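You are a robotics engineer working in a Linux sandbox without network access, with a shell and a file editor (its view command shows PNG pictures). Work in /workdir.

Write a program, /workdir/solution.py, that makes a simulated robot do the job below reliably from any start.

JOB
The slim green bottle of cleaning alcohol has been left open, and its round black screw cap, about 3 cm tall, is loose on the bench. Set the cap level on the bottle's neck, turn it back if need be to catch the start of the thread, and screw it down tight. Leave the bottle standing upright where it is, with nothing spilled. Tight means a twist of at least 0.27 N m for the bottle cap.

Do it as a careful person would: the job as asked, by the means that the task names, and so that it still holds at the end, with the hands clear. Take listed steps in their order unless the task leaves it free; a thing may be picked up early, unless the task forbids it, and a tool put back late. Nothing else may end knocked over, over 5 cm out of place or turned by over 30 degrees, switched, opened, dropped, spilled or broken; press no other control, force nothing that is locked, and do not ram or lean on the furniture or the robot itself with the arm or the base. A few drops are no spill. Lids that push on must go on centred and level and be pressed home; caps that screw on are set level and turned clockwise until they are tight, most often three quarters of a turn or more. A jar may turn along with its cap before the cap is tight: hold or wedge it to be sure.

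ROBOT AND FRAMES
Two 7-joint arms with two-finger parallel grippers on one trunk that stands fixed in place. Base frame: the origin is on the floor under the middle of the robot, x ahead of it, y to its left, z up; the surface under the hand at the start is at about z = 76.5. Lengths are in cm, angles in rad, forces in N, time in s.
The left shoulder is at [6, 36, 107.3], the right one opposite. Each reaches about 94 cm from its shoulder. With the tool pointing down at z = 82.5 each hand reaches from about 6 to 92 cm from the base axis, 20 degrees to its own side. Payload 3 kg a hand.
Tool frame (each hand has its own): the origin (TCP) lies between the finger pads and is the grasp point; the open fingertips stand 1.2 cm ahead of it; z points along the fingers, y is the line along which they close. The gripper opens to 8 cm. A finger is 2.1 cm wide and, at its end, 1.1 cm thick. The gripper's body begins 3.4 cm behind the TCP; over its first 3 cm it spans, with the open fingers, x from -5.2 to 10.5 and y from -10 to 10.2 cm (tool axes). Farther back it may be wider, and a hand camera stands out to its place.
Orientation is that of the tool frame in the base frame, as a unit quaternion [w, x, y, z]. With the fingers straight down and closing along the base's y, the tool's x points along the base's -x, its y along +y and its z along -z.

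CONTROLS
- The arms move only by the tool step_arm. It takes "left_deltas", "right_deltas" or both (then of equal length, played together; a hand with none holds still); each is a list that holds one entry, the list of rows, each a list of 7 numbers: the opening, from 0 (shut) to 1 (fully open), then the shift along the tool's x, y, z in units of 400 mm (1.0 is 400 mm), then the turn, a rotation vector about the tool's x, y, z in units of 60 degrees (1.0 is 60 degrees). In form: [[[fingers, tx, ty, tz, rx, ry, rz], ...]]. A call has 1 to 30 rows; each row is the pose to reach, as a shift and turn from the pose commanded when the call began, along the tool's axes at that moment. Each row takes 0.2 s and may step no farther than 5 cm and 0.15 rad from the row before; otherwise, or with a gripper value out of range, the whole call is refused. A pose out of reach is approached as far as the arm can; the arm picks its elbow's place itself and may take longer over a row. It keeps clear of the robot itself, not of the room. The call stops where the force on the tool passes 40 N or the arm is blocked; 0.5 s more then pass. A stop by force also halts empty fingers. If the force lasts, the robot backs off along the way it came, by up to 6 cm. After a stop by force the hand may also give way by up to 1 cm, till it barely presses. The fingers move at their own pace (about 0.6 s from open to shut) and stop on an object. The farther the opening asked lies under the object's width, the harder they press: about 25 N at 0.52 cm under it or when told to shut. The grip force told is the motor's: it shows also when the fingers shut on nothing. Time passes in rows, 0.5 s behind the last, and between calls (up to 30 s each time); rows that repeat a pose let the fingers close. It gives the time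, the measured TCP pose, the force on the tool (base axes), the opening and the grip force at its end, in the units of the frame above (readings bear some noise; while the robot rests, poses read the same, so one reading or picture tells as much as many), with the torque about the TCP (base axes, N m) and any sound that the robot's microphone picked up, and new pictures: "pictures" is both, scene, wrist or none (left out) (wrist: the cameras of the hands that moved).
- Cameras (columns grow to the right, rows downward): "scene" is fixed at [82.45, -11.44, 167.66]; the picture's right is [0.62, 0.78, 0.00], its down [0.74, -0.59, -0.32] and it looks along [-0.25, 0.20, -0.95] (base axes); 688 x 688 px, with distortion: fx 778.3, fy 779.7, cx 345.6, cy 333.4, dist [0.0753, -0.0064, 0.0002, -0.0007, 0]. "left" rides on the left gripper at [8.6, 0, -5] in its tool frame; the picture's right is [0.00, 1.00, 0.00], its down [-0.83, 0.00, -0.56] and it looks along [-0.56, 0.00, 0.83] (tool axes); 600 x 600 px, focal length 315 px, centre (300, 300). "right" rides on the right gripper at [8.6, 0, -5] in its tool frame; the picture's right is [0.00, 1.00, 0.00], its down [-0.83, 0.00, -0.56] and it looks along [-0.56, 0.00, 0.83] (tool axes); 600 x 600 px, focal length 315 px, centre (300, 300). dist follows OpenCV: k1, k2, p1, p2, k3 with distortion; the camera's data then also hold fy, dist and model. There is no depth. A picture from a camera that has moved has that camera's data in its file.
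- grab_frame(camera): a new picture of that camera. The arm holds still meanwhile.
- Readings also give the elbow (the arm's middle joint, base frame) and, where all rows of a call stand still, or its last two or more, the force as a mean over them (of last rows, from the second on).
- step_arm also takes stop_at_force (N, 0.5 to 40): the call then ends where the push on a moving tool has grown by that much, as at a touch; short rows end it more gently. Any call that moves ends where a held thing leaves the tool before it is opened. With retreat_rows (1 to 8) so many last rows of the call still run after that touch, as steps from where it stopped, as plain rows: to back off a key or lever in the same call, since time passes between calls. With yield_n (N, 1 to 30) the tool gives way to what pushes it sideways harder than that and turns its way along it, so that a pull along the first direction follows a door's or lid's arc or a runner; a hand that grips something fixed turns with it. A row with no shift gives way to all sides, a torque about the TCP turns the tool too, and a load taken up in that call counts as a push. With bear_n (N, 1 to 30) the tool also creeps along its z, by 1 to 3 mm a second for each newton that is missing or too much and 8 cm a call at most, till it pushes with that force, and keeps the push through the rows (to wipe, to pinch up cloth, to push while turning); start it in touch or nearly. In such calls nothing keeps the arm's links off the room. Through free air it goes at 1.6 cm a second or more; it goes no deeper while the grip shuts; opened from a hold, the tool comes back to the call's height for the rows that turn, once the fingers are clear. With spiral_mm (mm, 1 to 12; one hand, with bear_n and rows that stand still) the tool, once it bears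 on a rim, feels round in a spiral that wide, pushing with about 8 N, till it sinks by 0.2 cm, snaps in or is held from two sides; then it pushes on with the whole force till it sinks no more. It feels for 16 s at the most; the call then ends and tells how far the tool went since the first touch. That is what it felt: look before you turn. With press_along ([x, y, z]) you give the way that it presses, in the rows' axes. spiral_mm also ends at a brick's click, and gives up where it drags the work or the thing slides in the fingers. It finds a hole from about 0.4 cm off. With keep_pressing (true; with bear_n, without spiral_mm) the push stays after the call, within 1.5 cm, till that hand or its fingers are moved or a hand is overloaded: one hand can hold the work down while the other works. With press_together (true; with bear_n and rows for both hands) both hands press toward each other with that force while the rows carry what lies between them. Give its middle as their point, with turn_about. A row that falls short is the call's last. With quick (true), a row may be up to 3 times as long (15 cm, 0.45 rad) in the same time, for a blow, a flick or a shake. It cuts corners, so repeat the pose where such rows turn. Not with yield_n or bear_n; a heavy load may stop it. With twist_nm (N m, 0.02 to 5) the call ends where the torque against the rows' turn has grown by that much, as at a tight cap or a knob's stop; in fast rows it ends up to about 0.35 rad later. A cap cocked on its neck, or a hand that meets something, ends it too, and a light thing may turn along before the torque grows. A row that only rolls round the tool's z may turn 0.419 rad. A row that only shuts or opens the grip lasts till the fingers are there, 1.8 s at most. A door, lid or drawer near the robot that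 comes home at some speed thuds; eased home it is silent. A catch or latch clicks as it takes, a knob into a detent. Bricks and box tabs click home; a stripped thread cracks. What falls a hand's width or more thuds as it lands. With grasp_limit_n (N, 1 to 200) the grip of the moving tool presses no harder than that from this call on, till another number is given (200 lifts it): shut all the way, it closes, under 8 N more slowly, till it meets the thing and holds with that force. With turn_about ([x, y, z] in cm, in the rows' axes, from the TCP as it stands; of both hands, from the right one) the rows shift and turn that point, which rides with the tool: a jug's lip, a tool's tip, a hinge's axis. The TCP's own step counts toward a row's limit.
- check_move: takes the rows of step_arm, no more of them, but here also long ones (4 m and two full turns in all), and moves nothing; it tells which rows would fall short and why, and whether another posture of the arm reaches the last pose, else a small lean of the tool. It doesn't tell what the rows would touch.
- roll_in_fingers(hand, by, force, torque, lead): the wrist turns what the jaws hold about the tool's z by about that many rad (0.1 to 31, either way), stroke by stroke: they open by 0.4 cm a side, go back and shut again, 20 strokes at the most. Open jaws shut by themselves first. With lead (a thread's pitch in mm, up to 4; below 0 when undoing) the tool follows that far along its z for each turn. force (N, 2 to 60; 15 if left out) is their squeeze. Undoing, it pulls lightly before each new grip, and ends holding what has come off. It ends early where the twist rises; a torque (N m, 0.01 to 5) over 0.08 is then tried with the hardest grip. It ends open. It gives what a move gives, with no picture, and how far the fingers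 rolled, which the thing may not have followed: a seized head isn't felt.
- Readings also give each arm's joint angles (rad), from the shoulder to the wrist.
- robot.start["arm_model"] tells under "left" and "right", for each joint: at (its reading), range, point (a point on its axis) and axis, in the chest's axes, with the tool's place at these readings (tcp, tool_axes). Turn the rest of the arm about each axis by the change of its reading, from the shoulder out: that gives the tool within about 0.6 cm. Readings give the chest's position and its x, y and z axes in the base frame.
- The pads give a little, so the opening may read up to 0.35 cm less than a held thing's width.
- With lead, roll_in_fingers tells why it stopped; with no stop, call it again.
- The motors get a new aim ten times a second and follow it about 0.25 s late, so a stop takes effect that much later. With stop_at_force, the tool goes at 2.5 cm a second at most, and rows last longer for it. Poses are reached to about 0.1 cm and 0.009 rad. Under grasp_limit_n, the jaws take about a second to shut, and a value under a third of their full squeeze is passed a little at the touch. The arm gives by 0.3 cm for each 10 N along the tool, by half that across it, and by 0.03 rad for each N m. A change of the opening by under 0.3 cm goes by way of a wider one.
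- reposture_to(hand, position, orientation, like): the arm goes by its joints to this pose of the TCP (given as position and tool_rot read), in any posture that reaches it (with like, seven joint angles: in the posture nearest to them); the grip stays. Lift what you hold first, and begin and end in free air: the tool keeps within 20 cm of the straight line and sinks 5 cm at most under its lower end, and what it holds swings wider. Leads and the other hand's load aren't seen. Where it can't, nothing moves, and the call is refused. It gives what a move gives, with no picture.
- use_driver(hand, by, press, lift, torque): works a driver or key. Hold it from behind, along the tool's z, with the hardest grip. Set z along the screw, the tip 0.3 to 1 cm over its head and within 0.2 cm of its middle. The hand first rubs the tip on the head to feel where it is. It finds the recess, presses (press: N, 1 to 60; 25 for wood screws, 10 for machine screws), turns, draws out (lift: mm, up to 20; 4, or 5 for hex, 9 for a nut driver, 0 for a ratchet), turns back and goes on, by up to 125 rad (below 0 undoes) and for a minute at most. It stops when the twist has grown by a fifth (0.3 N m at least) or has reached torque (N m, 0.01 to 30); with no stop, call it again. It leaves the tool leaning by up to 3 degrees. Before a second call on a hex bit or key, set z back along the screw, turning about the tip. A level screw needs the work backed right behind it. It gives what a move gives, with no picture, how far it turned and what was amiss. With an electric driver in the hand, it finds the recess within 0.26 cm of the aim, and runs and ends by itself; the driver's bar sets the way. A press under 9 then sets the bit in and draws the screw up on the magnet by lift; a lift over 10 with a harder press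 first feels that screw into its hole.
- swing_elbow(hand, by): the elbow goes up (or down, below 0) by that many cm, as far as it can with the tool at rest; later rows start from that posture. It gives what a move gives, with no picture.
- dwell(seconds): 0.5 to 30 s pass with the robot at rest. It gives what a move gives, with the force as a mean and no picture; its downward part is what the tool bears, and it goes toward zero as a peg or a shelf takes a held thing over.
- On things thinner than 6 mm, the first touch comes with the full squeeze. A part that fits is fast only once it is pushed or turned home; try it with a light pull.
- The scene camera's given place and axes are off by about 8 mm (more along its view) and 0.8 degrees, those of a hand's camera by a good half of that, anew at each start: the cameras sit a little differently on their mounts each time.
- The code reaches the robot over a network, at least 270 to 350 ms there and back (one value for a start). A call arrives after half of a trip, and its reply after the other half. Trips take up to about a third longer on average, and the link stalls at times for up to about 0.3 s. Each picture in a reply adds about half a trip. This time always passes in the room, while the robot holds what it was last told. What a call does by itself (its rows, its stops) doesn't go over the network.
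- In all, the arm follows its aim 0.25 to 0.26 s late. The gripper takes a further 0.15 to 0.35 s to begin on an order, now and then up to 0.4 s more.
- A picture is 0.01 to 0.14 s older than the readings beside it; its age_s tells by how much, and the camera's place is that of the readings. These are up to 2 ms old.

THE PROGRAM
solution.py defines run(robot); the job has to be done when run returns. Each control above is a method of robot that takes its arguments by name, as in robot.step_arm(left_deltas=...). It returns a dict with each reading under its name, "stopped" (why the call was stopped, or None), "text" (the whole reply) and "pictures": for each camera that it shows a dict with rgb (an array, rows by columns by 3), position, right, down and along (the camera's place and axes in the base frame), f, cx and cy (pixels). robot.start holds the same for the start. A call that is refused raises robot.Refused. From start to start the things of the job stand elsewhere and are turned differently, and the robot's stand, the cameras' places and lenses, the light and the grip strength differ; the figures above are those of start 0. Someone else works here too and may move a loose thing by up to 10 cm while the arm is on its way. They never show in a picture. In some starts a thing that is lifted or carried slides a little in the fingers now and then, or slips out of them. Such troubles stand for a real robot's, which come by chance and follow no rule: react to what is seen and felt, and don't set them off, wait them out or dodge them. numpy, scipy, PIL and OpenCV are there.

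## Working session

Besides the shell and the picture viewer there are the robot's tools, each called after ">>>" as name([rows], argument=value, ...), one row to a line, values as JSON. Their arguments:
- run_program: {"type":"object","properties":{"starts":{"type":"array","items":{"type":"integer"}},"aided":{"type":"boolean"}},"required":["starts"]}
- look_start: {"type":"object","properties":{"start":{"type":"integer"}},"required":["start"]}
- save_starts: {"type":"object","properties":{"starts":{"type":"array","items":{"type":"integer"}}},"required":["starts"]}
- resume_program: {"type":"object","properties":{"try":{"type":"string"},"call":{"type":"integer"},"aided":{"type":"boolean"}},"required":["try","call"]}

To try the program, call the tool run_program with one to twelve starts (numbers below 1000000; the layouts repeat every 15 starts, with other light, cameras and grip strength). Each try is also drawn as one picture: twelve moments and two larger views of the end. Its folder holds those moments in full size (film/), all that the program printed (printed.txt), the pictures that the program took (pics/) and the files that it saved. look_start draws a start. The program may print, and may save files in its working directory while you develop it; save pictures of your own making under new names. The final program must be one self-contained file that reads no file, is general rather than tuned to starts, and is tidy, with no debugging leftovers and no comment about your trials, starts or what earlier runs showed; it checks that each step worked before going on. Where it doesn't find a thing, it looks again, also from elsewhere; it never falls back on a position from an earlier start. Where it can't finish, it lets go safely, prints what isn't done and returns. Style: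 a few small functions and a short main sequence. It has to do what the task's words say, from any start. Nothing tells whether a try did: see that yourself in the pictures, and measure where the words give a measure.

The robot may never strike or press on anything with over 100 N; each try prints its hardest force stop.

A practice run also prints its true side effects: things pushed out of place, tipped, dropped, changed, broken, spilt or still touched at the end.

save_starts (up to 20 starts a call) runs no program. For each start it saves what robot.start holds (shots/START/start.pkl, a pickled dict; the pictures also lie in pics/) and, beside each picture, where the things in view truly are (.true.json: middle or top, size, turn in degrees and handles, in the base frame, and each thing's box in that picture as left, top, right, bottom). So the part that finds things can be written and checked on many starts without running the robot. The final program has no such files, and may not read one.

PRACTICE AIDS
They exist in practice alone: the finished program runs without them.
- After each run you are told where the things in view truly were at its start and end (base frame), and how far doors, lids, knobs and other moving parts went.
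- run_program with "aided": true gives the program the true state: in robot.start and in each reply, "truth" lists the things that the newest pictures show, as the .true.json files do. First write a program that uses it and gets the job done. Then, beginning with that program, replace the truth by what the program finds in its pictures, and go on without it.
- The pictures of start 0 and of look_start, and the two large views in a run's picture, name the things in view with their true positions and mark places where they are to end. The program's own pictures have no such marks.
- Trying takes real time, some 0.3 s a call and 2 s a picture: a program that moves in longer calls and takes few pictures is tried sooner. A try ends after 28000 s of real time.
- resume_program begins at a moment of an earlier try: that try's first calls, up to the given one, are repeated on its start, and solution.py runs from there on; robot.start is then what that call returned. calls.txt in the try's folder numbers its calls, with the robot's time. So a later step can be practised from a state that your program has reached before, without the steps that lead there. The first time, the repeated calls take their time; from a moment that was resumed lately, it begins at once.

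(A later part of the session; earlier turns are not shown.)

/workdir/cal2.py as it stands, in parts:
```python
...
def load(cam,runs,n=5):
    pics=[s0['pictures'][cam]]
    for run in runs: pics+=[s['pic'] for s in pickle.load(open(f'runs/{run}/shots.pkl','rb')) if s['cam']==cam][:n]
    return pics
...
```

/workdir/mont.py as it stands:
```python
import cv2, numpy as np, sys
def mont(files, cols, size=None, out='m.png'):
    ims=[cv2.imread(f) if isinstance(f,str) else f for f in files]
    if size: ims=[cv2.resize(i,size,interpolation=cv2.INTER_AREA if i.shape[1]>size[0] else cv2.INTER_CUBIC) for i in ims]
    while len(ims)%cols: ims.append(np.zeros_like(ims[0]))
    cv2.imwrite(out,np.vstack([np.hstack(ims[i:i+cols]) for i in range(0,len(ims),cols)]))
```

```bash
cd /workdir; python -c "
import pickle,cv2,numpy as np
from mont import mont
S=pickle.load(open('runs/019_start8/shots.pkl','rb'))
ims=[]
for s in S[2:]:
    p=s['pic']; A=np.array([p['right'],p['down'],p['along']]); y=A@(np.array([64.6,25.1,76.3])-p['position']); u,v=(y[:2]/y[2]*p['f']+300).astype(int)
    ims.append(np.ascontiguousarray(p['rgb'][v-60:v+60,u-60:u+60,::-1]))
mont(ims,6,(300,300),'v/a.png')
"
```

```text
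(no output)
```

View /workdir/v/a.png

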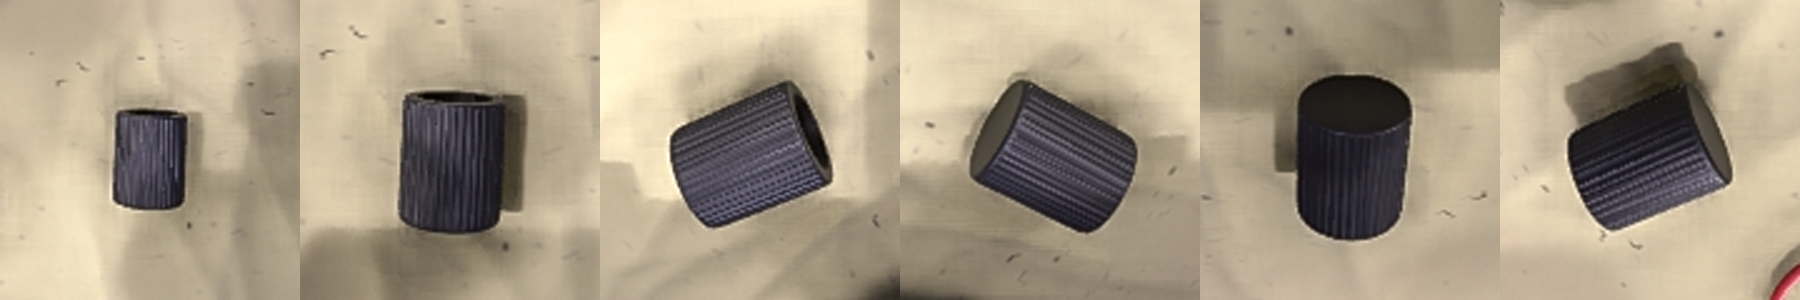

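```bash
cd /workdir; cat > vis.py <<'EOF'
import cv2, numpy as np
from scipy.optimize import least_squares, minimize
from scipy.spatial.transform import Rotation
UP = np.array([0.0, 0.0, 1.0])
BENCH_Z = 76.5
CAP_R, CAP_H = 1.25, 3.0
BODY_R, BODY_H = 2.05, 11.0
NECK_R, NECK_H, BOTTLE_H = 0.875, 1.8, 15.0


def heading(degrees):
    return np.array([np.cos(np.radians(degrees)), np.sin(np.radians(degrees)), 0.0])


def at(point, z):
    return np.array([point[0], point[1], z])


class View:
    """A picture with its camera. `mount` is the camera's shared correction: a shift and a turn."""

    def __init__(self, picture, mount):
        self.lens = np.array([[picture["f"], 0, picture["cx"] - 0.5],
                              [0, picture.get("fy", picture["f"]), picture["cy"] - 0.5], [0, 0, 1]])
        rgb = np.ascontiguousarray(picture["rgb"], np.uint8)
        if picture.get("dist") is not None:
            rgb = cv2.undistort(rgb, self.lens, np.array(picture["dist"], float))
        self.grey = cv2.cvtColor(rgb, cv2.COLOR_RGB2GRAY)
        light = np.log(cv2.GaussianBlur(rgb.astype(np.float32), (0, 0), 0.7) + 12)
        self.dark = -light.mean(2)
        self.green = light[..., 1] - 0.75 * light[..., 0] - 0.25 * light[..., 2]
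        self.told = np.array(picture["position"], float), np.array([picture[k] for k in ("right", "down", "along")], float).T
        self.mount = mount

    def pose(self):
        place, axes = self.told
        return place + axes @ self.mount[:3], axes @ cv2.Rodrigues(self.mount[3:])[0]

    def project(self, points):
        place, axes = self.pose()
        seen = (points - place) @ axes @ self.lens.T
        return seen[..., :2] / np.maximum(seen[..., 2:], 1e-3)

    def rays(self, pixels):
        return np.c_[pixels, np.ones(len(pixels))] @ np.linalg.inv(self.lens).T @ self.pose()[1].T

    def from_plane(self, z):
        place, axes = self.pose()
        return self.lens @ axes.T @ np.c_[np.eye(3)[:, :2], z * UP - place]

    def sample(self, name, pixels):
        flat = pixels.reshape(-1, 2).astype(np.float32)
        from scipy.ndimage import map_coordinates
        return map_coordinates(getattr(self, name), flat.T[::-1], order=1, cval=np.nan).reshape(pixels.shape[:-1])


def flatten(grey):
    light = np.log(grey.astype(np.float32) + 12)
    return np.clip(128 + 110 * (light - cv2.GaussianBlur(light, (0, 0), 8)), 0, 255).astype(np.uint8)


def track(first, other, corners):
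    warp = other.from_plane(BENCH_Z) @ np.linalg.inv(first.from_plane(BENCH_Z))
    a = flatten(first.grey)
    b = flatten(cv2.warpPerspective(other.grey, warp, a.shape[::-1], flags=cv2.INTER_CUBIC | cv2.WARP_INVERSE_MAP))
    there, found, error = cv2.calcOpticalFlowPyrLK(a, b, corners, None, winSize=(15, 15))
    back = cv2.calcOpticalFlowPyrLK(b, a, there, None, winSize=(15, 15))[0]
    pixels = cv2.perspectiveTransform(there, warp)[:, 0]
    good = (found[:, 0] > 0) & (error[:, 0] < 14) & (np.linalg.norm(back - corners, axis=2)[:, 0] < 0.5)
    return pixels, good & (pixels > 10).all(1) & (pixels < [590, 385]).all(1)


def calibrate(views, verbose=False):
    first, others = views[0], views[1:]
    corners = cv2.goodFeaturesToTrack(flatten(first.grey)[:385], 600, 0.02, 7)
    pixels, good = map(np.array, zip(*(track(first, view, corners) for view in others)))
    good &= good.sum(0) >= 2

    def misses(mount):
        first.mount[:] = mount
        origin, ray = first.pose()[0], first.rays(corners[:, 0])
        sight = np.array([view.rays(p) for view, p in zip(others, pixels)])
        sight /= np.linalg.norm(sight, axis=2, keepdims=True)
        base = np.array([origin - view.pose()[0] for view in others])[:, None]
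        a, b = np.cross(sight, ray) * good[..., None], np.cross(sight, base)
        depth = -(a * b).sum((0, 2)) / ((a * a).sum((0, 2)) + 1e-9)
        points = origin + depth[:, None] * ray
        miss = np.array([view.project(points) for view in others]) - pixels
        return np.r_[miss[good].ravel(), mount / [1, 1, 1, 0.02, 0.02, 0.02]]

    for scale in (3.0, 0.5):
        fit = least_squares(misses, first.mount.copy(), loss="cauchy", f_scale=scale, x_scale=[1, 1, 1, 0.02, 0.02, 0.02])
        first.mount[:] = fit.x
    if verbose: print(good.sum(1), np.median(np.abs(fit.fun)).round(2), fit.x[:3].round(2), np.degrees(fit.x[3:]).round(2))
    return good.sum() > 100 and np.median(np.abs(fit.fun)) < 1
EOF
cat > t3.py <<'EOF'
from vis import *
import pickle,time
def load(run,cam,st,idx):
    m=np.zeros(6); P=[pickle.load(open(f'shots/{st}/start.pkl','rb'))['pictures'][cam]]+[s['pic'] for s in pickle.load(open(f'runs/{run}/shots.pkl','rb')) if s['cam']==cam]
    return [View(P[i],m) for i in idx]
if __name__=='__main__':
  for run,cam,st,idx in (('016_start8','left',8,(5,0,1,2,3,4)),('016_start8','left',8,(4,0,1,2,3,5)),('016_start8','left',8,(1,0,5,2,3,4)),('013_start8','left',8,(2,0,1,3)),('012_start8','left',8,(2,0,1,3)),('011_start8','left',8,(2,0,1,3)),('019_start8','left',8,(2,3,4,5,6,7)),
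   ('016_start4','left',4,(5,0,1,2,3,4)),('016_start4','left',4,(1,0,5,2,3,4)),('013_start4','left',4,(2,0,1,3)),
   ('016_start8','right',8,(1,0,2,3,6,7,8)),('016_start8','right',8,(7,0,2,3,6,1,8)),('016_start8','right',8,(0,1,2,3,6,7,8)),('016_start4','right',4,(1,0,2,3,6,7,8)),('016_start4','right',4,(7,0,2,3,6,1,8)),('016_start4','right',4,(0,1,2,3,6,7,8))):
    t=time.time(); print(run,cam,end=' '); 
    if run.startswith('019'):
        m=np.zeros(6); V=[View(s['pic'],m) for s in pickle.load(open(f'runs/{run}/shots.pkl','rb'))[2:]]
    else: V=load(run,cam,st,idx)
    calibrate(V,True)
  print(time.time()-t)
EOF
python t3.py
```

```text
016_start8 left [52 46 25 32 67] 0.13 [-0.03 -0.17  0.19] [ 0.04  0.04 -0.06]
016_start8 left [41 30 35 48 72] 0.11 [-0.03 -0.15  0.22] [ 0.05  0.04 -0.02]
016_start8 left [37 25 25 10 22] 0.24 [ 0.   -0.13  0.27] [ 0.09  0.01 -0.27]
013_start8 left [17 24 11] 0.15 [-0.05 -0.14  0.26] [ 0.1   0.03 -0.11]
012_start8 left [19 23  8] 0.14 [-0.14 -0.18  0.16] [ 0.    0.15 -0.19]
011_start8 left [22 14 17] 0.11 [-0.05 -0.09 -0.04] [ 0.05  0.07 -0.34]
019_start8 left [1 1 0 0 0] 0.06 [-0.09 -0.12  0.1 ] [ 0.21  0.09 -0.05]
016_start4 left [66 66 15 17 62] 0.11 [-0.07  0.36  0.12] [0.67 0.13 0.05]
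016_start4 left [90 48 65 23 54] 0.17 [-0.05  0.35  0.13] [0.65 0.1  0.08]
013_start4 left [16 16  5] 0.16 [-0.05  0.35  0.08] [0.65 0.09 0.16]
016_start8 right [ 31  97  21 106  12   2] 0.12 [ 0.07  0.21 -0.55] [-0.1  -0.05  0.38]
016_start8 right [15 26 12 31 25 14] 0.12 [ 0.03  0.15 -0.53] [-0.16  0.    0.36]
016_start8 right [ 7 11  4 14  4  0] 0.25 [ 0.06  0.18 -0.5 ] [-0.04 -0.01  0.44]
016_start4 right [ 37  99  27 117  20   2] 0.17 [-0.12  0.04  0.74] [0.26 0.24 0.14]
016_start4 right [49 32 20 37 21 36] 0.14 [-0.14  0.03  0.76] [0.26 0.26 0.13]
016_start4 right [14 24  5 30 17  8] 0.14 [-0.16  0.04  0.77] [0.26 0.32 0.1 ]
0.8132550716400146
```

```bash
cd /workdir; sed -i 's/error\[:, 0\] < 14/error[:, 0] < 25/' vis.py; python t3.py; cat >> vis.py <<'EOF'


def outline(view, centre, axis, radius, length, count=48):
    """Points on a cylinder's outline in the picture, and the outward normals there."""
    across = np.linalg.svd(axis[None])[2][1:]
    turn = np.linspace(0, 2 * np.pi, 60, endpoint=False)
    ring = radius * np.c_[np.cos(turn), np.sin(turn)] @ across
    pixels = view.project(centre + np.r_[ring + axis * length / 2, ring - axis * length / 2])
    hull = cv2.convexHull(pixels.astype(np.float32))[:, 0]
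    hull = np.r_[hull, hull[:1]]
    run = np.r_[0, np.cumsum(np.linalg.norm(np.diff(hull, axis=0), axis=1))]
    even = np.linspace(0, run[-1], count, endpoint=False)
    points = np.c_[np.interp(even, run, hull[:, 0]), np.interp(even, run, hull[:, 1])]
    along = np.roll(points, -1, 0) - np.roll(points, 1, 0)
    return points, along[:, ::-1] * [1, -1] / np.linalg.norm(along, axis=1, keepdims=True)
EOF
cat > t4.py <<'EOF'
from t3 import *
from mont import mont
ims=[]
for st in (4,8):
    V=load(f'016_start{st}','right',st,(1,0,2,3,6,7,8,4,9,10)); calibrate(V[:7],True)
    for i in (0,1,3,5,6,7,8):
        g=V[i].green; ims.append(cv2.cvtColor(np.clip(100+g*500,0,255).astype(np.uint8),cv2.COLOR_GRAY2BGR))
    xs=np.arange(50,95,.5); ys=np.arange(-35,20,.5); G=np.stack(np.meshgrid(xs,ys,indexing='ij'),-1)
    S=[]
    for v in V[:7]:
        s=[]
        for z in (82,84,86,88):
            P=np.concatenate([G,np.full(G.shape[:2]+(1,),z)],-1); d=P-v.pose()[0]; side=np.cross(d,UP); side/=np.linalg.norm(side,axis=-1,keepdims=True)
            f=lambda k:v.sample('green',v.project(P+k*side))
            s.append((np.clip(f(1.5)-f(2.6),-.15,.15)+np.clip(f(-1.5)-f(-2.6),-.15,.15))/2)
        S.append(np.nan_to_num(s).mean(0))
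    m=np.mean(S,0); k=np.unravel_index(m.argmax(),m.shape); m2=m.copy(); m2[max(0,k[0]-6):k[0]+7,max(0,k[1]-6):k[1]+7]=0
    print(G[k],m.max(),m2.max(),[s[k].round(3) for s in S])
    ims.append(cv2.cvtColor(np.clip(100+m*1500,0,255).astype(np.uint8),cv2.COLOR_GRAY2BGR))
mont(ims,8,(250,250),'v/a.png')
EOF
python t4.py
```

```text
016_start8 left [79 63 38 41 96] 0.16 [-0.03 -0.16  0.21] [ 0.05  0.05 -0.08]
016_start8 left [ 86  54  52  77 102] 0.15 [-0.02 -0.16  0.21] [ 0.03  0.02 -0.04]
016_start8 left [80 36 41 31 49] 0.34 [ 0.04 -0.18  0.23] [ 0.02 -0.07 -0.08]
013_start8 left [31 40 19] 0.24 [-0.04 -0.11  0.28] [ 0.14  0.03 -0.14]
012_start8 left [34 42 15] 0.23 [-0.11 -0.17  0.2 ] [ 0.02  0.12 -0.2 ]
011_start8 left [33 22 25] 0.13 [-0.06 -0.09 -0.03] [ 0.06  0.07 -0.42]
019_start8 left [2 2 0 0 0] 0.08 [-0.07 -0.1   0.08] [0.24 0.07 0.04]
016_start4 left [151 144  46  51 139] 0.16 [-0.06  0.35  0.12] [0.67 0.12 0.05]
016_start4 left [196  91 105  74 135] 0.22 [-0.04  0.36  0.14] [0.68 0.08 0.07]
013_start4 left [61 60 18] 0.19 [-0.04  0.35  0.09] [0.65 0.07 0.14]
016_start8 right [ 62 135  38 147  25   7] 0.16 [ 0.06  0.21 -0.54] [-0.09 -0.03  0.39]
016_start8 right [33 46 23 48 32 36] 0.18 [ 0.02  0.16 -0.51] [-0.15  0.01  0.37]
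016_start8 right [27 33 12 35 21  3] 0.49 [ 0.02  0.16 -0.49] [-0.06  0.    0.47]
016_start4 right [ 62 138  43 161  44   6] 0.22 [-0.13  0.07  0.76] [0.29 0.27 0.17]
016_start4 right [82 57 33 69 38 65] 0.17 [-0.13  0.04  0.75] [0.29 0.25 0.13]
016_start4 right [34 54 18 64 49 27] 0.25 [-0.17  0.04  0.77] [0.28 0.3  0.12]
0.7563869953155518
[ 62 138  43 161  44   6] 0.22 [-0.13  0.07  0.76] [0.29 0.27 0.17]
[ 71.5 -12.5] 0.12512948 0.060564924 [np.float32(0.075), np.float32(0.144), np.float32(0.112), np.float32(0.145), np.float32(0.112), np.float32(0.15), np.float32(0.138)]
[ 62 135  38 147  25   7] 0.16 [ 0.06  0.21 -0.54] [-0.09 -0.03  0.39]
[82.  -2.5] 0.13202424 0.059379842 [np.float32(0.15), np.float32(0.11), np.float32(0.124), np.float32(0.135), np.float32(0.115), np.float32(0.148), np.float32(0.142)]
```

View /workdir/v/a.png

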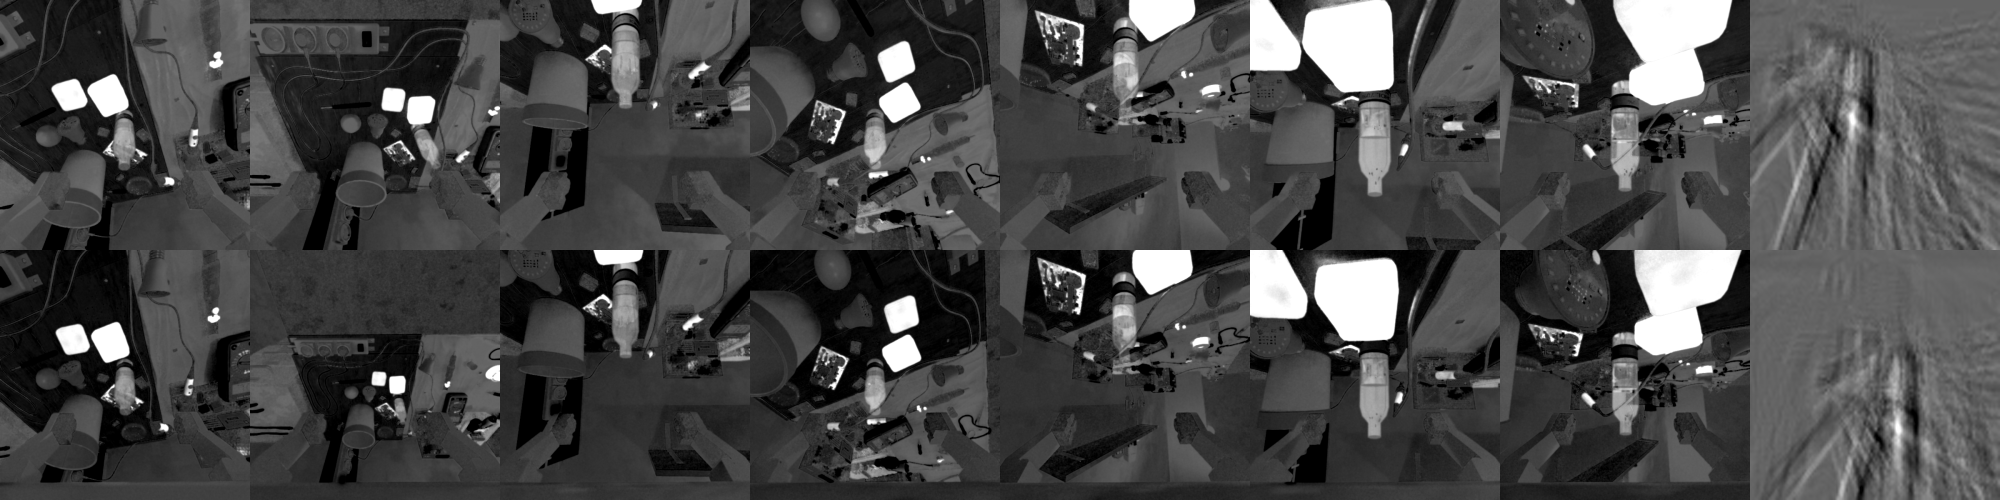

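```bash
cd /workdir; python - <<'EOF'
s=open('vis.py').read()
s=s.replace("        from scipy.ndimage import map_coordinates\n","").replace("from scipy.optimize","from scipy.ndimage import map_coordinates, maximum_filter\nfrom scipy.optimize")
s+='''

def candidates(views, feature, heights, angles, inner, outer, limit):
    """Places on the bench, best first, where the views show a thing of the given width."""
    grid = np.stack(np.meshgrid(np.arange(35, 98, 0.5), np.arange(-50, 50, 0.5), heights, indexing="ij"), -1)
    votes = np.zeros(grid.shape[:3])
    for view in views:
        sight = grid - view.pose()[0]
        side = unit(np.cross(sight, UP))
        rise = unit(np.cross(side, sight))
        for angle in np.radians(angles):
            way = np.cos(angle) * side + np.sin(angle) * rise
            step = view.sample(feature, view.project(grid + inner * way)) - view.sample(feature, view.project(grid + outer * way))
            votes += np.clip(np.nan_to_num(step), -limit, limit)
    return grid, votes / (len(views) * len(angles) * limit)


def unit(v):
    return v / np.linalg.norm(v, axis=-1, keepdims=True)


def edges(view, feature, cylinder, reach):
    """How much `feature` drops from inside to outside all along a cylinder's outline."""
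    points, normals = outline(view, *cylinder)
    inside, outside = view.sample(feature, np.array([points - reach * normals, points + reach * normals]))
    return np.nan_to_num(inside - outside), normals


def climb(score, start, steps):
    """Maximises score(x, reach), first with wide and then with sharp edges."""
    x = np.array(start, float)
    for reach, size in ((3.0, 1.0), (1.3, 0.2)):
        simplex = np.r_[[x], x + size * np.diag(steps)]
        fit = minimize(lambda x: -score(x, reach), x, method="Nelder-Mead", options=dict(initial_simplex=simplex, xatol=0.004, fatol=1))
        x = fit.x
    return x, -fit.fun
'''
open('vis.py','w').write(s)
EOF
cat > t4.py <<'EOF'
from t3 import *
np.set_printoptions(precision=3,suppress=True,linewidth=170)
def bscore(V,top,reach,rb=BODY_R,rn=NECK_R,w=(1,1)):
    s=0
    for v in V:
        s+=w[0]*np.arcsinh(edges(v,'green',(top-UP*.9,UP,rn,1.8),reach)[0]/.05).mean()
        s+=w[1]*np.arcsinh(edges(v,'green',(top-UP*7,UP,rb,5),reach)[0]/.05).mean()
    return s/len(V)
for st,tru in ((4,[71.3,-12.7,91.5]),(8,[81.8,-2.7,91.5])):
    V=load(f'016_start{st}','right',st,(1,0,2,3,6,7,8,4,9,10)); calibrate(V[:7],True)
    t=time.time()
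    g,vt=candidates(V[:4],'green',[82,84,86,88],[0,180],1.5,2.6,.15); vt=vt.mean(2); k=np.unravel_index(vt.argmax(),vt.shape); print(g[k][0],vt.max(),time.time()-t)
    x0=at(g[k][0],91.5)
    for name,W in(('all',V),('high',V[:7]),('low',V[7:]),('nolow0',V[:7]+V[8:]),('few',[V[0],V[2],V[6],V[8]])):
      for w in((1,1),(1,0),(0,1)):
        t=time.time(); x,s=climb(lambda x,r:bscore(W,x,r,w=w),x0,[.4,.4,.5]); print(name,w,x-tru,round(s,2),round(time.time()-t,1))
    x,s=climb(lambda x,r:bscore(V[7:],x[:3],r,*x[3:]),[*x0,2.05,.875],[.4,.4,.5,.1,.1]); print(x)
    V=load(f'016_start{st}','left',st,(4,0,1,2,3,5,6)); calibrate(V[:6],True); tru=np.array({4:[57,15,76.5],8:[67,25,76.5]}[st])
    t=time.time(); g,vt=candidates(V[:6],'dark',[76.4,77.9],np.arange(0,360,30),.9,2.3,.5); 
    pk=np.argwhere(vt==maximum_filter(vt,7)); pk=sorted(pk,key=lambda k:-vt[tuple(k)])[:4]; print(time.time()-t)
    for k in pk:
        x,s=climb(lambda x,r:np.mean([np.arcsinh(edges(v,'dark',(x,UP,CAP_R,CAP_H),r)[0]/.2).mean() for v in V[:6]]),g[tuple(k)],[.4,.4,.5]); print(g[tuple(k)],vt[tuple(k)].round(2),x-tru,round(s,2))
    x,s=climb(lambda x,r:np.mean([np.arcsinh(edges(v,'dark',(x[:3],UP,*x[3:]),r)[0]/.2).mean() for v in V]),[*tru,1.25,3],[.4,.4,.5,.1,.1]); print(x,s)
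EOF
python t4.py
```

```text
[ 62 138  43 161  44   6] 0.22 [-0.13  0.07  0.76] [0.29 0.27 0.17]
[ 71.5 -13.   82. ] 0.8166900416836143 0.32450294494628906
all (1, 1) [-0.027 -0.048  0.026] 1.61 1.2
all (1, 0) [-0.019 -0.05   0.048] 0.93 1.1
all (0, 1) [ 0.003 -0.033  0.941] 0.78 1.2
high (1, 1) [-0.01  -0.044  0.028] 1.55 0.8
high (1, 0) [ 0.003 -0.048  0.027] 0.87 0.7
high (0, 1) [ 0.008 -0.027  0.919] 0.8 0.8
low (1, 1) [-0.076 -0.062  0.009] 1.76 0.3
low (1, 0) [-0.067 -0.054  0.043] 1.07 0.3
low (0, 1) [-0.059 -0.054  1.022] 0.74 0.3
nolow0 (1, 1) [-0.024 -0.041  0.021] 1.59 1.1
nolow0 (1, 0) [-0.023 -0.045  0.048] 0.92 1.0
nolow0 (0, 1) [ 0.003 -0.024  0.923] 0.79 1.2
few (1, 1) [-0.032 -0.028  0.014] 1.48 0.4
few (1, 0) [-0.026 -0.027  0.054] 0.85 0.5
few (0, 1) [-0.007  0.018  0.892] 0.78 0.5
[ 71.251 -12.752  91.558   1.967   0.83 ]
[191 164  55  79 161] 0.15 [-0.05  0.34  0.12] [0.65 0.1  0.05]
1.5448455810546875
[57.  15.  76.4] 0.99 [ 0.027 -0.032 -0.137] 2.03
[61.  27.  77.9] 0.96 [ 4.401 12.205  1.389] 0.54
[68.5  9.  76.4] 0.82 [12.203 -6.706 -2.104] 0.69
[54.   7.  76.4] 0.75 [-3.261 -8.173 -1.222] 0.84
[57.025 14.975 76.409  1.248  2.898] 1.9450857639312744
[ 62 135  38 147  25   7] 0.16 [ 0.06  0.21 -0.54] [-0.09 -0.03  0.39]
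[82.  -2.5 82. ] 0.8654863565849762 0.29056882858276367
all (1, 1) [ 0.074  0.053 -0.001] 1.58 1.1
all (1, 0) [ 0.08   0.042 -0.006] 0.9 1.0
all (0, 1) [0.104 0.073 0.968] 0.78 1.2
high (1, 1) [ 0.087  0.05  -0.002] 1.47 0.7
high (1, 0) [ 0.09   0.035 -0.008] 0.82 0.8
high (0, 1) [0.114 0.073 0.964] 0.8 0.9
low (1, 1) [ 0.055  0.053 -0.011] 1.84 0.3
low (1, 0) [ 0.075  0.065 -0.007] 1.1 0.3
low (0, 1) [ 0.078  0.047 -0.469] 0.88 0.4
nolow0 (1, 1) [0.074 0.054 0.002] 1.54 0.9
nolow0 (1, 0) [ 0.079  0.038 -0.011] 0.88 1.0
nolow0 (0, 1) [0.102 0.077 0.967] 0.78 1.2
few (1, 1) [ 0.063  0.057 -0.012] 1.5 0.5
few (1, 0) [ 0.076  0.037 -0.017] 0.85 0.4
few (0, 1) [0.098 0.115 0.83 ] 0.76 0.5
[81.875 -2.639 91.513  1.977  0.814]
[ 86  54  52  77 102] 0.15 [-0.02 -0.16  0.21] [ 0.03  0.02 -0.04]
1.500816822052002
[67.  25.  76.4] 0.99 [ 0.008 -0.008 -0.11 ] 1.98
[71.  37.  77.9] 0.96 [ 4.123 12.423  1.311] 0.54
[63.5 16.5 76.4] 0.75 [-3.272 -8.137 -1.127] 0.8
[78.  18.5 76.4] 0.75 [11.602 -6.779 -2.044] 0.7
[67.009 25.002 76.434  1.241  2.793] 1.8981932401657104
```

```bash
cd /workdir; cat > main.py <<'EOF'
"""Sets the loose screw cap on the green bottle and screws it tight.

The left hand brings the cap while the right one watches from the side. Then the left hand
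holds the bottle and the right one turns the cap. Lengths are in cm, angles in degrees.
"""
import cv2
import numpy as np
from scipy.ndimage import map_coordinates, maximum_filter
from scipy.optimize import least_squares, minimize
from scipy.spatial.transform import Rotation

UP = np.array([0.0, 0.0, 1.0])
BENCH_Z = 76.5
CAP_R, CAP_H = 1.25, 3.0
BODY_R, NECK_R, BOTTLE_H = 2.0, 0.84, 15.0
CARRY_PITCH = -35       # a leaning left hand reaches both the cap and the bottle
DOWN_REACH = 80.0       # how far from its shoulder a hand can point straight down
TWIST_AIM, TWIST_ENOUGH = 0.37, 0.30    # N m; tight is 0.27


class Trouble(Exception):
    """A step did not work."""


def check(condition, otherwise):
    if not condition:
        raise Trouble(otherwise)


def unit(vectors):
    return vectors / np.linalg.norm(vectors, axis=-1, keepdims=True)


def heading(yaw):
    return np.array([np.cos(np.radians(yaw)), np.sin(np.radians(yaw)), 0.0])


def at(point, z):
    return np.array([point[0], point[1], z])


def attitude(yaw, pitch=0.0, roll=0.0):
    """Fingers down with the camera on the side away from `yaw`; `pitch` swings them toward `yaw`."""
    return Rotation.from_euler("ZXY", [yaw, roll, 180 - pitch], degrees=True)


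# ---------------------------------------------------------------- seeing

class View:
    """A picture and its camera. `mount`, a shift and a turn, is shared by all views of a camera."""

    def __init__(self, picture, mount):
        self.mount = mount
        self.place = np.array(picture["position"], float)
        self.axes = np.array([picture["right"], picture["down"], picture["along"]], float).T
        self.lens = np.array([[picture["f"], 0, picture["cx"] - 0.5],
                              [0, picture.get("fy", picture["f"]), picture["cy"] - 0.5], [0, 0, 1]])
        rgb = np.ascontiguousarray(picture["rgb"], np.uint8)
        if picture.get("dist") is not None:
            rgb = cv2.undistort(rgb, self.lens, np.array(picture["dist"], float))
        light = np.log(cv2.GaussianBlur(rgb.astype(np.float32), (0, 0), 0.7) + 12)
        self.maps = {"dark": -light.mean(2), "green": light @ np.float32([-0.75, 1, -0.25])}

    def pose(self):
        return self.place + self.axes @ self.mount[:3], self.axes @ cv2.Rodrigues(self.mount[3:])[0]

    def project(self, points):
        place, axes = self.pose()
        seen = (points - place) @ axes @ self.lens.T
        return seen[..., :2] / np.maximum(seen[..., 2:], 1e-3)

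    def rays(self, pixels):
        return unit(np.c_[pixels, np.ones(len(pixels))] @ np.linalg.inv(self.lens).T @ self.pose()[1].T)

    def bench_to_pixels(self):
        place, axes = self.pose()
        return self.lens @ axes.T @ np.c_[np.eye(3)[:, :2], BENCH_Z * UP - place]

    def sample(self, colour, pixels):
        return map_coordinates(self.maps[colour], [pixels[..., 1], pixels[..., 0]], order=1, cval=np.nan)


def texture(dark):
    return np.clip(128 + 110 * (dark - cv2.GaussianBlur(dark, (0, 0), 8)), 0, 255).astype(np.uint8)


def track(first, other, corners):
    """Where the corners of the first view lie in another, and which of them were found."""
    warp = other.bench_to_pixels() @ np.linalg.inv(first.bench_to_pixels())
    a = texture(first.maps["dark"])
    b = texture(cv2.warpPerspective(other.maps["dark"], warp, a.shape[::-1], borderMode=cv2.BORDER_REPLICATE,
                                    flags=cv2.INTER_CUBIC | cv2.WARP_INVERSE_MAP))
    there, found, error = cv2.calcOpticalFlowPyrLK(a, b, corners, None, winSize=(15, 15))
    back = cv2.calcOpticalFlowPyrLK(b, a, there, None, winSize=(15, 15))[0]
    pixels = cv2.perspectiveTransform(there, warp)[:, 0]
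    good = ((found > 0) & (error < 25) & (np.linalg.norm(back - corners, axis=2) < 0.5))[:, 0]
    clear_of_fingers = (pixels > 10).all(1) & (pixels < np.array(a.shape[::-1]) * [0.98, 0.64]).all(1)
    return pixels, good & clear_of_fingers


def calibrate(first, others):
    """Finds how a hand's camera sits on its mount, from bench points seen in several views."""
    above_fingers = texture(first.maps["dark"])[:int(0.64 * len(first.maps["dark"]))]
    corners = cv2.goodFeaturesToTrack(above_fingers, 600, 0.02, 7)
    check(corners is not None, "the camera shows nothing")
    pixels, good = map(np.array, zip(*(track(first, view, corners) for view in others)))
    good &= good.sum(0) >= 2
    spread = np.array([1, 1, 1, 0.02, 0.02, 0.02])

    def misses(mount):
        first.mount[:] = mount
        origin, rays = first.pose()[0], first.rays(corners[:, 0])
        sights = np.array([view.rays(found) for view, found in zip(others, pixels)])
        a = np.cross(sights, rays) * good[..., None]
        b = np.cross(sights, [[view.pose()[0] - origin] for view in others])
        points = origin + rays * ((a * b).sum((0, 2)) / ((a * a).sum((0, 2)) + 1e-9))[:, None]
        miss = np.array([view.project(points) for view in others]) - pixels
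        return np.r_[miss[good].ravel(), mount / spread]

    for tolerance in (3.0, 0.5):
        fit = least_squares(misses, first.mount.copy(), loss="cauchy", f_scale=tolerance, x_scale=spread)
        first.mount[:] = fit.x
    if good.sum() < 60 or np.median(np.abs(fit.fun)) > 1:
        first.mount[:] = 0
        raise Trouble("the views of one camera do not agree")


def candidates(views, colour, heights, angles, inner, outer, limit):
    """Places on the bench, best first, with more colour at radius `inner` than at `outer` in all views."""
    grid = np.stack(np.meshgrid(np.arange(38, 98, 0.5), np.arange(-50, 50, 0.5), heights, indexing="ij"), -1)
    votes = np.zeros(grid.shape[:3])
    for view in views:
        sight = grid - view.pose()[0]
        side = unit(np.cross(sight, UP))
        rise = unit(np.cross(side, sight))
        for angle in np.radians(angles):
            way = np.cos(angle) * side + np.sin(angle) * rise
            inside, outside = (view.sample(colour, view.project(grid + r * way)) for r in (inner, outer))
            votes += np.clip(np.nan_to_num(inside - outside), -limit, limit)
    votes = votes.mean(2)
    peaks = votes == maximum_filter(votes, 7)
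    return grid.mean(2)[peaks][np.argsort(-votes[peaks])]


def ring(axis, radius, count=48):
    angles = np.linspace(0, 2 * np.pi, count, endpoint=False)
    return radius * np.c_[np.cos(angles), np.sin(angles)] @ np.linalg.svd(axis[None])[2][1:]


def contrast(view, colour, end, axis, radius, length, reach, whole=True):
    """How sharply the colour ends at the outline of a cylinder that runs from `end` along `axis`.

    Unless it is `whole`, its far end is left out.
    """
    rim = end + ring(axis, radius)
    hull = cv2.convexHull(view.project(np.r_[rim, rim + length * axis]).astype(np.float32))[:, 0]
    hull = np.r_[hull, hull[:1]]
    way = np.r_[0, np.cumsum(np.linalg.norm(np.diff(hull, axis=0), axis=1))]
    points = np.transpose([np.interp(np.linspace(0, way[-1], 64, endpoint=False), way, c) for c in hull.T])
    outward = unit((np.roll(points, -1, 0) - np.roll(points, 1, 0))[:, ::-1] * [1, -1] + 1e-9)
    inside, outside = view.sample(colour, np.array([points - reach * outward, points + reach * outward]))
    steps = np.arcsinh(np.nan_to_num(inside - outside) / {"dark": 0.2, "green": 0.05}[colour])
    if not whole:
        steps = steps[outward @ unit(view.project(end + axis) - view.project(end)) < 0.4]
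    return steps.mean()


def climb(score, starts, steps):
    """Maximises score(x, reach) from the best of the starts, first on broad edges and then on sharp ones."""
    x = np.array(max(starts, key=lambda start: score(np.array(start), 3.0)), float)
    for reach, size in ((3.0, 1.0), (1.3, 0.2)):
        options = dict(initial_simplex=np.r_[[x], x + size * np.diag(steps)], xatol=0.005, fatol=1, maxfev=300)
        fit = minimize(lambda x: -score(x, reach), x, method="Nelder-Mead", options=options)
        x = fit.x
    return x, -fit.fun


def fit_bottle(views, guess, capped=False):
    """The middle of the bottle's mouth, and how well the views bear it out."""
    def score(mouth, reach):
        top = ("dark", mouth - 1.4 * UP, UP, CAP_R, CAP_H) if capped else ("green", mouth, -UP, NECK_R, 1.8)
        return np.mean([contrast(view, "green", mouth - 4.5 * UP, -UP, BODY_R, 5, reach)
                        + contrast(view, *top, reach) for view in views])
    return climb(score, [guess + z * UP for z in np.arange(-2, 1.1, 0.25)], [0.4, 0.4, 0.4])


def fit_cap(views, guess, axes):
    """The middle of the cap, its axis (near one of `axes`), and how well the views bear them out."""
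    def score(x, reach):
        axis = unit(x[3:])
        return np.mean([contrast(view, "dark", x[:3] - CAP_H / 2 * axis, axis, CAP_R, CAP_H, reach)
                        for view in views]) - (np.linalg.norm(x[3:]) - 1) ** 2
    starts = [np.r_[guess + z * UP, axis] for z in (-1.0, -0.5, 0.0, 0.5, 1.0) for axis in axes]
    x, quality = climb(score, starts, [0.4, 0.4, 0.4, 0.15, 0.15, 0.15])
    return x[:3], unit(x[3:]), quality


def fit_held_cap(view, hand):
    """The middle of the held cap's open end, and the pitch by which the cap is out of level."""
    across = hand.rotation.apply([0, 1, 0])
    ahead = unit(np.cross(across, UP))

    def place(x):
        return hand.position + x[0] * ahead - x[1] * UP, unit(UP + x[2] * ahead)

    def score(x, reach):
        return contrast(view, "dark", *place(x), CAP_R, 1.2, reach, whole=False)
    starts = [(a, b, 0) for a in np.arange(-1.2, 1.3, 0.2) for b in np.arange(1.2, 3.5, 0.2)]
    x, quality = climb(score, starts, [0.2, 0.2, 0.1])
    check(quality > 1.0, "the held cap is not to be seen")
    return place(x)[0], -np.degrees(np.arctan(x[2]))


def is_open(view, end, axis):
    """Whether the end of the cap that faces the camera shows a hole inside its rim."""
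    hole, rim = (np.median(view.sample("dark", view.project(end + ring(axis, r)))) for r in (0.65, 1.08))
    return hole - rim > 0.15


# ---------------------------------------------------------------- moving

class Hand:
    """One arm. `aim` is the pose last commanded, which in contact lies beyond the measured one."""

    def __init__(self, robot, name):
        self.robot, self.name = robot, name
        self.side = 1 if name == "left" else -1
        self.shoulder = np.array([6.0, 36.0 * self.side, 107.3])
        self.mount = np.zeros(6)
        self.read(robot.start)
        self.aim, self.opening = (self.position, self.rotation), self.width

    def read(self, reply):
        self.position = np.array(reply[self.name + "_position"], float)
        self.rotation = Rotation.from_quat(np.roll(reply[self.name + "_tool_rot"], -1))
        self.width = reply[self.name + "_width"]
        self.force = np.array(reply.get(self.name + "_mean force", reply[self.name + "_contact_force"]))
        self.torque = np.array(reply[self.name + "_torque"])

    def look(self):
        return View(self.robot.grab_frame(camera=self.name)["pictures"][self.name], self.mount)

    def bearing(self, point):
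        return np.degrees(np.arctan2(point[1] - self.shoulder[1], point[0] - self.shoulder[0]))

    def angles(self, rotation):
        """Yaw, pitch and roll, with the yaw inside the wrist's range."""
        yaw, roll, tip = rotation.as_euler("ZXY", degrees=True)
        lowest = -227 - 15 * self.side
        return np.array([(yaw - lowest) % 360 + lowest, 180 - tip % 360, roll])

    def follow(self, poses, **limits):
        """Plays one row for each pose; tells why the arm stopped short, if it did."""
        start, back = self.aim[0], self.aim[1].inv()
        rows = [np.r_[min(self.opening / 8, 1), back.apply(position - start) / 40,
                      (back * rotation).as_rotvec(degrees=True) / 60].tolist() for position, rotation in poses]
        reply = self.robot.step_arm(**{self.name + "_deltas": [rows]}, **limits)
        self.read(reply)
        self.aim = (self.position, self.rotation) if reply["stopped"] else poses[-1]
        return reply["stopped"]

    def shift(self, *places):
        """Small shifts without turning; the last place is held so that the force reads as a mean."""
        stopped = self.follow([(place, self.aim[1]) for place in places + places[-1:] * 2])
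        check(not stopped, f"the {self.name} hand {stopped}")

    def travel(self, position, rotation=None, pace=3.0, **limits):
        rotation = self.aim[1] if rotation is None else rotation
        start, end = np.r_[self.aim[0], self.angles(self.aim[1])], np.r_[position, self.angles(rotation)]
        count = int(max(np.linalg.norm((end - start)[:3]) / pace, np.linalg.norm((end - start)[3:]) / 7)) + 1
        poses = [(row[:3], attitude(*row[3:])) for row in np.linspace(start, end, count + 1)[1:]]
        for first in range(0, count, 22):
            stopped = self.follow(poses[first:first + 22], **limits)
            if stopped:
                return stopped

    def go(self, position, rotation=None, exact=False, **options):
        """A move through free air that has to arrive."""
        stopped = self.travel(position, rotation, **options)
        turn_left = (self.aim[1].inv() * self.rotation).magnitude()
        self.aim = self.position, self.rotation
        check(not stopped, f"the {self.name} hand {stopped}")
        check(np.linalg.norm(self.position - position) < 1 and turn_left < 0.08, f"the {self.name} hand fell short")
        if exact:
            self.shift(position)

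    def grip(self, opening):
        self.opening = opening
        self.follow([self.aim])

    def holds(self, radius):
        return self.opening == 0 and abs(self.width - 2 * radius + 0.1) < 0.3

    def park(self):
        """Straight up, and then back to its own side."""
        self.travel(at(self.aim[0], max(self.aim[0][2], 100)))
        self.aim = self.position, self.rotation
        self.go(self.shoulder + [50, 0, -2], attitude(-90 if self.side > 0 else 0))


# ---------------------------------------------------------------- the steps of the job

def survey(hand, spot, angles):
    """Views of a spot on the bench from the given yaws and pitches; the last one looks most steeply."""
    views = []
    for yaw, pitch in angles:
        rotation = attitude(yaw, pitch)
        sight, camera = rotation.apply([[-0.56, 0, 0.83], [8.6, 0, -5]])
        hand.go(at(spot + sight * 22 / sight[2] - camera, 101), rotation)
        views.append(hand.look())
    if not hand.mount.any():
        calibrate(views[-1], views[:-1])
    return views


def find_bottle(right):
    """The bottle's mouth and whether the cap sits on it. Leaves the right hand watching from the side."""
    for spot in ([72, -12, 0], [66, 4, 0], [64, -28, 0]):
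        yaw = right.bearing(spot)
        views = survey(right, spot, [(yaw - 50, 0), (yaw, 18), (yaw + 60, 0), (yaw + 15, -15)])
        guesses = candidates(views, "green", BENCH_Z + np.array([5, 7, 9, 11]), [0, 180], 1.5, 2.6, 0.15)
        fits = [(*fit_bottle(views, at(guesses[0], BENCH_Z + BOTTLE_H), capped), capped) for capped in (False, True)]
        mouth, quality, capped = max(fits, key=lambda fit: fit[1])
        if quality > 0.9:
            break
    else:
        raise Trouble("the bottle is not to be seen")
    yaw = right.bearing(mouth) + 31
    right.go(at(mouth - 12 * heading(yaw), 101), attitude(yaw + 5, 10))
    right.go(at(mouth - 15 * heading(yaw), 99), attitude(yaw, 45))
    right.go(mouth - 15 * heading(yaw) - 2.5 * UP, stop_at_force=5)
    return fit_bottle(views + [right.look()], mouth, capped)[0], capped


def find_cap(left):
    """The middle of the loose cap and its axis."""
    any_way = [UP] + [heading(yaw) for yaw in range(0, 180, 30)]
    for spot in ([66, 18, 0], [68, -4, 0], [62, 36, 0]):
        yaw = left.bearing(spot)
        views = survey(left, spot, [(yaw, 0), (yaw - 80, 0), (yaw - 130, -30), (yaw - 170, -25)])
        guesses = candidates(views, "dark", [BENCH_Z, BENCH_Z + 1], range(0, 360, 30), 0.9, 2.4, 0.5)
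        middle, axis, quality = max((fit_cap(views, guess, any_way) for guess in guesses[:4]), key=lambda fit: fit[2])
        if quality > 1.25:
            return middle, axis
    raise Trouble("the cap is not to be seen")


def grasp_cap(left, place):
    left.go(place, exact=True, pace=1, stop_at_force=5)
    left.grip(0)
    check(left.holds(CAP_R), "the fingers missed the cap")


def fetch_cap(left):
    middle, axis = find_cap(left)
    check(abs(axis[2]) > 0.95, "the cap lies on its side")
    left.opening = 4.8
    left.go(at(middle, 94), attitude(left.bearing(middle) - 170, CARRY_PITCH))
    left.go(middle + 6 * UP)
    view = left.look()
    middle, quality = climb(lambda x, reach: contrast(view, "dark", at(x, middle[2] - CAP_H / 2), UP, CAP_R, CAP_H, reach),
                            [middle[:2]], [0.3, 0.3])[0].tolist() + [middle[2]], 2
    check(quality > 1.25, "the cap is no longer where it was")
    middle = np.array(middle)
    check(not is_open(view, middle + CAP_H / 2 * UP, UP), "the cap is upside down")
    grasp_cap(left, middle + 0.9 * UP)


def feel_onto_neck(left, over_rim):
    """Touches down on a widening spiral round `over_rim` until the cap slides onto the neck."""
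    for count in range(36):
        spot = over_rim + 0.04 * np.sqrt(count) * heading(137.5 * count)
        lifted = at(left.aim[0], spot[2] + 0.3)
        left.shift(lifted, lifted, spot + 0.3 * UP, spot + 0.3 * UP, spot - 0.3 * UP)
        while left.force[2] < 2 and spot[2] - left.aim[0][2] < 2:
            left.shift(left.aim[0] - 0.3 * UP)
        check(left.holds(CAP_R), "the cap slipped from the fingers")
        check(left.force[2] >= 2, "the cap met no neck")
        if spot[2] - left.position[2] > 0.9:
            return
    raise Trouble("the cap does not slide onto the neck")


def set_cap(left, right, mouth):
    """Carries the held cap to the bottle, lines it up, slides it on and lets go."""
    yaw = left.bearing(mouth) + 8
    left.go(at(left.aim[0], mouth[2] + 5))
    left.go(mouth + 5.5 * UP - 4.5 * heading(yaw), attitude(yaw - 180, CARRY_PITCH))
    mouth, quality = fit_bottle([left.look(), right.look()], mouth)
    check(quality > 0.9, "the bottle is no longer where it was")
    left.go(mouth + 3.8 * UP, exact=True)
    end, slant = fit_held_cap(right.look(), left)
    if abs(slant) > 3:
        left.go(mouth + 3.8 * UP, left.rotation * Rotation.from_euler("y", slant, degrees=True), exact=True)
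        end, slant = fit_held_cap(right.look(), left)
    check(abs(slant) < 5, "the cap is not level")
    feel_onto_neck(left, left.position + mouth - end)
    left.grip(5)
    left.go(left.position + 7 * UP)
    mouth, quality = fit_bottle([left.look(), right.look()], mouth, capped=True)
    check(quality > 1.5, "the cap does not sit on the neck")
    return mouth


def hold_bottle(left, mouth, yaw):
    """Takes the bottle below its shoulder with a level hand; gives the mouth's place once it is held."""
    back = -heading(yaw)
    left.opening = 5.8
    left.go(at(mouth + 11 * back, 100), attitude(yaw - 180, -50))
    left.go(mouth + 11 * back + 4 * UP, attitude(yaw - 180, -90))
    views = [left.look()]
    left.go(mouth + 7 * back - 4.9 * UP)
    seen, quality = fit_bottle(views + [left.look()], mouth, capped=True)
    check(quality > 1.2 and np.linalg.norm(seen - mouth) < 0.7, "the bottle is no longer where it was")
    left.go(mouth - 4.9 * UP, exact=True, pace=1)
    left.grip(0)
    check(left.holds(BODY_R + 0.05), "the fingers missed the bottle")
    return at(left.position, mouth[2])


def turn_cap(right, degrees, sink):
    """Turns clockwise about the tool's axis while sinking along it; gives the twist that resists."""
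    position, rotation = right.aim
    axis = rotation.apply(UP)
    poses = [(position + part * sink * axis, rotation * Rotation.from_euler("z", part * degrees, degrees=True))
             for part in (1 / 3, 2 / 3, 1, 1)]
    stopped = right.follow(poses, twist_nm=0.4)
    check(not stopped, f"the right hand {stopped}")
    return -right.torque @ axis


def screw(right):
    """Strokes of 50 degrees, in small steps once the cap resists, until it is tight."""
    turned, twists = 0, []
    for _ in range(16):
        position, rotation = right.aim
        right.grip(0)
        check(right.holds(CAP_R), "the fingers missed the cap")
        stroke = 0
        while stroke < 48:
            step = 3 if twists and twists[-1] > 0.1 else 10
            twists.append(turn_cap(right, step, step / 900 + (0.1 if stroke == 0 else 0)))
            stroke, turned = stroke + step, turned + step
            if np.mean(twists[-2:]) > TWIST_AIM or (len(twists) > 6 and np.mean(twists[-6:]) > TWIST_ENOUGH):
                return turned, np.mean(twists[-2:])
        right.grip(3.8)
        right.travel(position + rotation.apply(UP) * stroke / 900, rotation)
    raise Trouble("the cap does not get tight")


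def tighten(left, right, mouth):
    yaw = (left.bearing(mouth) + right.bearing(mouth)) / 2 + 8
    right.park()
    mouth = hold_bottle(left, mouth, yaw)
    # A bottle beyond the right hand's reach is tipped toward it by a few degrees, about the edge of its foot.
    outward = heading(right.bearing(mouth))
    tip = Rotation.from_rotvec(np.cross(outward, UP) * np.clip(((mouth - right.shoulder) @ outward - DOWN_REACH) / 36, 0, 0.2))
    foot = mouth - BOTTLE_H * UP - BODY_R * outward
    upright = left.aim
    left.travel(foot + tip.apply(upright[0] - foot), tip * upright[1], pace=0.3)
    try:
        mouth, axis = foot + tip.apply(mouth - foot), tip.apply(UP)
        right.opening = 4.4
        right.go(mouth + 12 * UP - 6 * outward, tip * attitude(yaw + 22))
        right.go(mouth + 5 * axis)
        right.go(mouth + 1.1 * axis, exact=True, pace=1, stop_at_force=5)
        return screw(right)
    finally:
        right.grip(4.4)
        right.travel(right.aim[0] + 8 * UP - 3 * outward)
        left.travel(*upright, pace=0.3)
        left.grip(5.8)
        left.travel(left.aim[0] - 8 * heading(yaw), pace=1.5)


def do_job(left, right):
    left.park()
    mouth, capped = find_bottle(right)
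    if not capped:
        if not left.holds(CAP_R):
            right_pose = right.aim
            fetch_cap(left)
        mouth = set_cap(left, right, mouth)
    turned, twist = tighten(left, right, mouth)
    print(f"The cap is tight: {twist:.2f} N m after {turned} degrees.")


def run(robot):
    left, right = Hand(robot, "left"), Hand(robot, "right")
    for _ in range(1):
        try:
            do_job(left, right)
            return
        except (Trouble, robot.Refused) as trouble:
            print(f"Trouble: {trouble}.")
    print("Not done: the cap is not screwed on tight.")
EOF
cat > tail.py <<'EOF'


# ======== development tracing
import functools, time
np.set_printoptions(precision=2, suppress=True, linewidth=170)
def _fmt(v):
    if isinstance(v,(tuple,list)): return ' '.join(_fmt(x) for x in v)
    if isinstance(v,(float,np.floating)): return '%.2f'%v
    return str(v)
def _wrap(name,show=lambda a,r:_fmt(r)):
    f=globals()[name]
    @functools.wraps(f)
    def g(*a,**k):
        r=f(*a,**k); s=show(a,r)
        if s is not None: print(name,s)
        return r
    globals()[name]=g
for _n in ('fit_bottle','fit_cap','fit_held_cap','is_open'): _wrap(_n)
_wrap('calibrate',lambda a,r:_fmt([a[0].mount[:3],np.degrees(a[0].mount[3:])]))
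_TW=[]
_wrap('turn_cap',lambda a,r:_TW.append('%d'%round(100*r)))
_wrap('screw',lambda a,r:' '.join(_TW))
_follow=Hand.follow; _LOG=[]
def _f(self,poses,**k):
    r=_follow(self,poses,**k); return r
_read=Hand.read
def _r(self,reply):
    _read(self,reply)
    h=self.name
    _LOG.append(f"{reply['t']} {h[0]} {self.position} {self.angles(self.rotation).round(0)} w{self.width} g{reply[h+'_gripper_force']} F{self.force} T{self.torque} J{np.round(reply[h+'_joint angles'],1)} {reply.get('stopped') or ''} "+' '.join(l for l in reply.get('text','').split('\n') if 'out of reach' in l or 'heard' in l))
Hand.read=_r
_feel=feel_onto_neck
def feel_onto_neck(left,o):
    n=len(_LOG)
    try: return _feel(left,o)
    finally: print('taps: calls',len(_LOG)-n,'final offset',left.position-o)
_run=run
def run(robot):
    try: _run(robot)
    finally:
        open('log.txt','w').write('\n'.join(_LOG))
        print('grips',sorted({(l.split()[1],round(float(l.split(' g')[1].split()[0])/5)*5) for l in _LOG if float(l.split(' g')[1].split()[0])>15}),[l[:8]+l.split('] ')[-1][:90] for l in _LOG if 'heard' in l or 'stopped' in l or 'reach' in l])
EOF
cat main.py tail.py > solution.py; python -c "import solution"
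```

```text
(no output)
```

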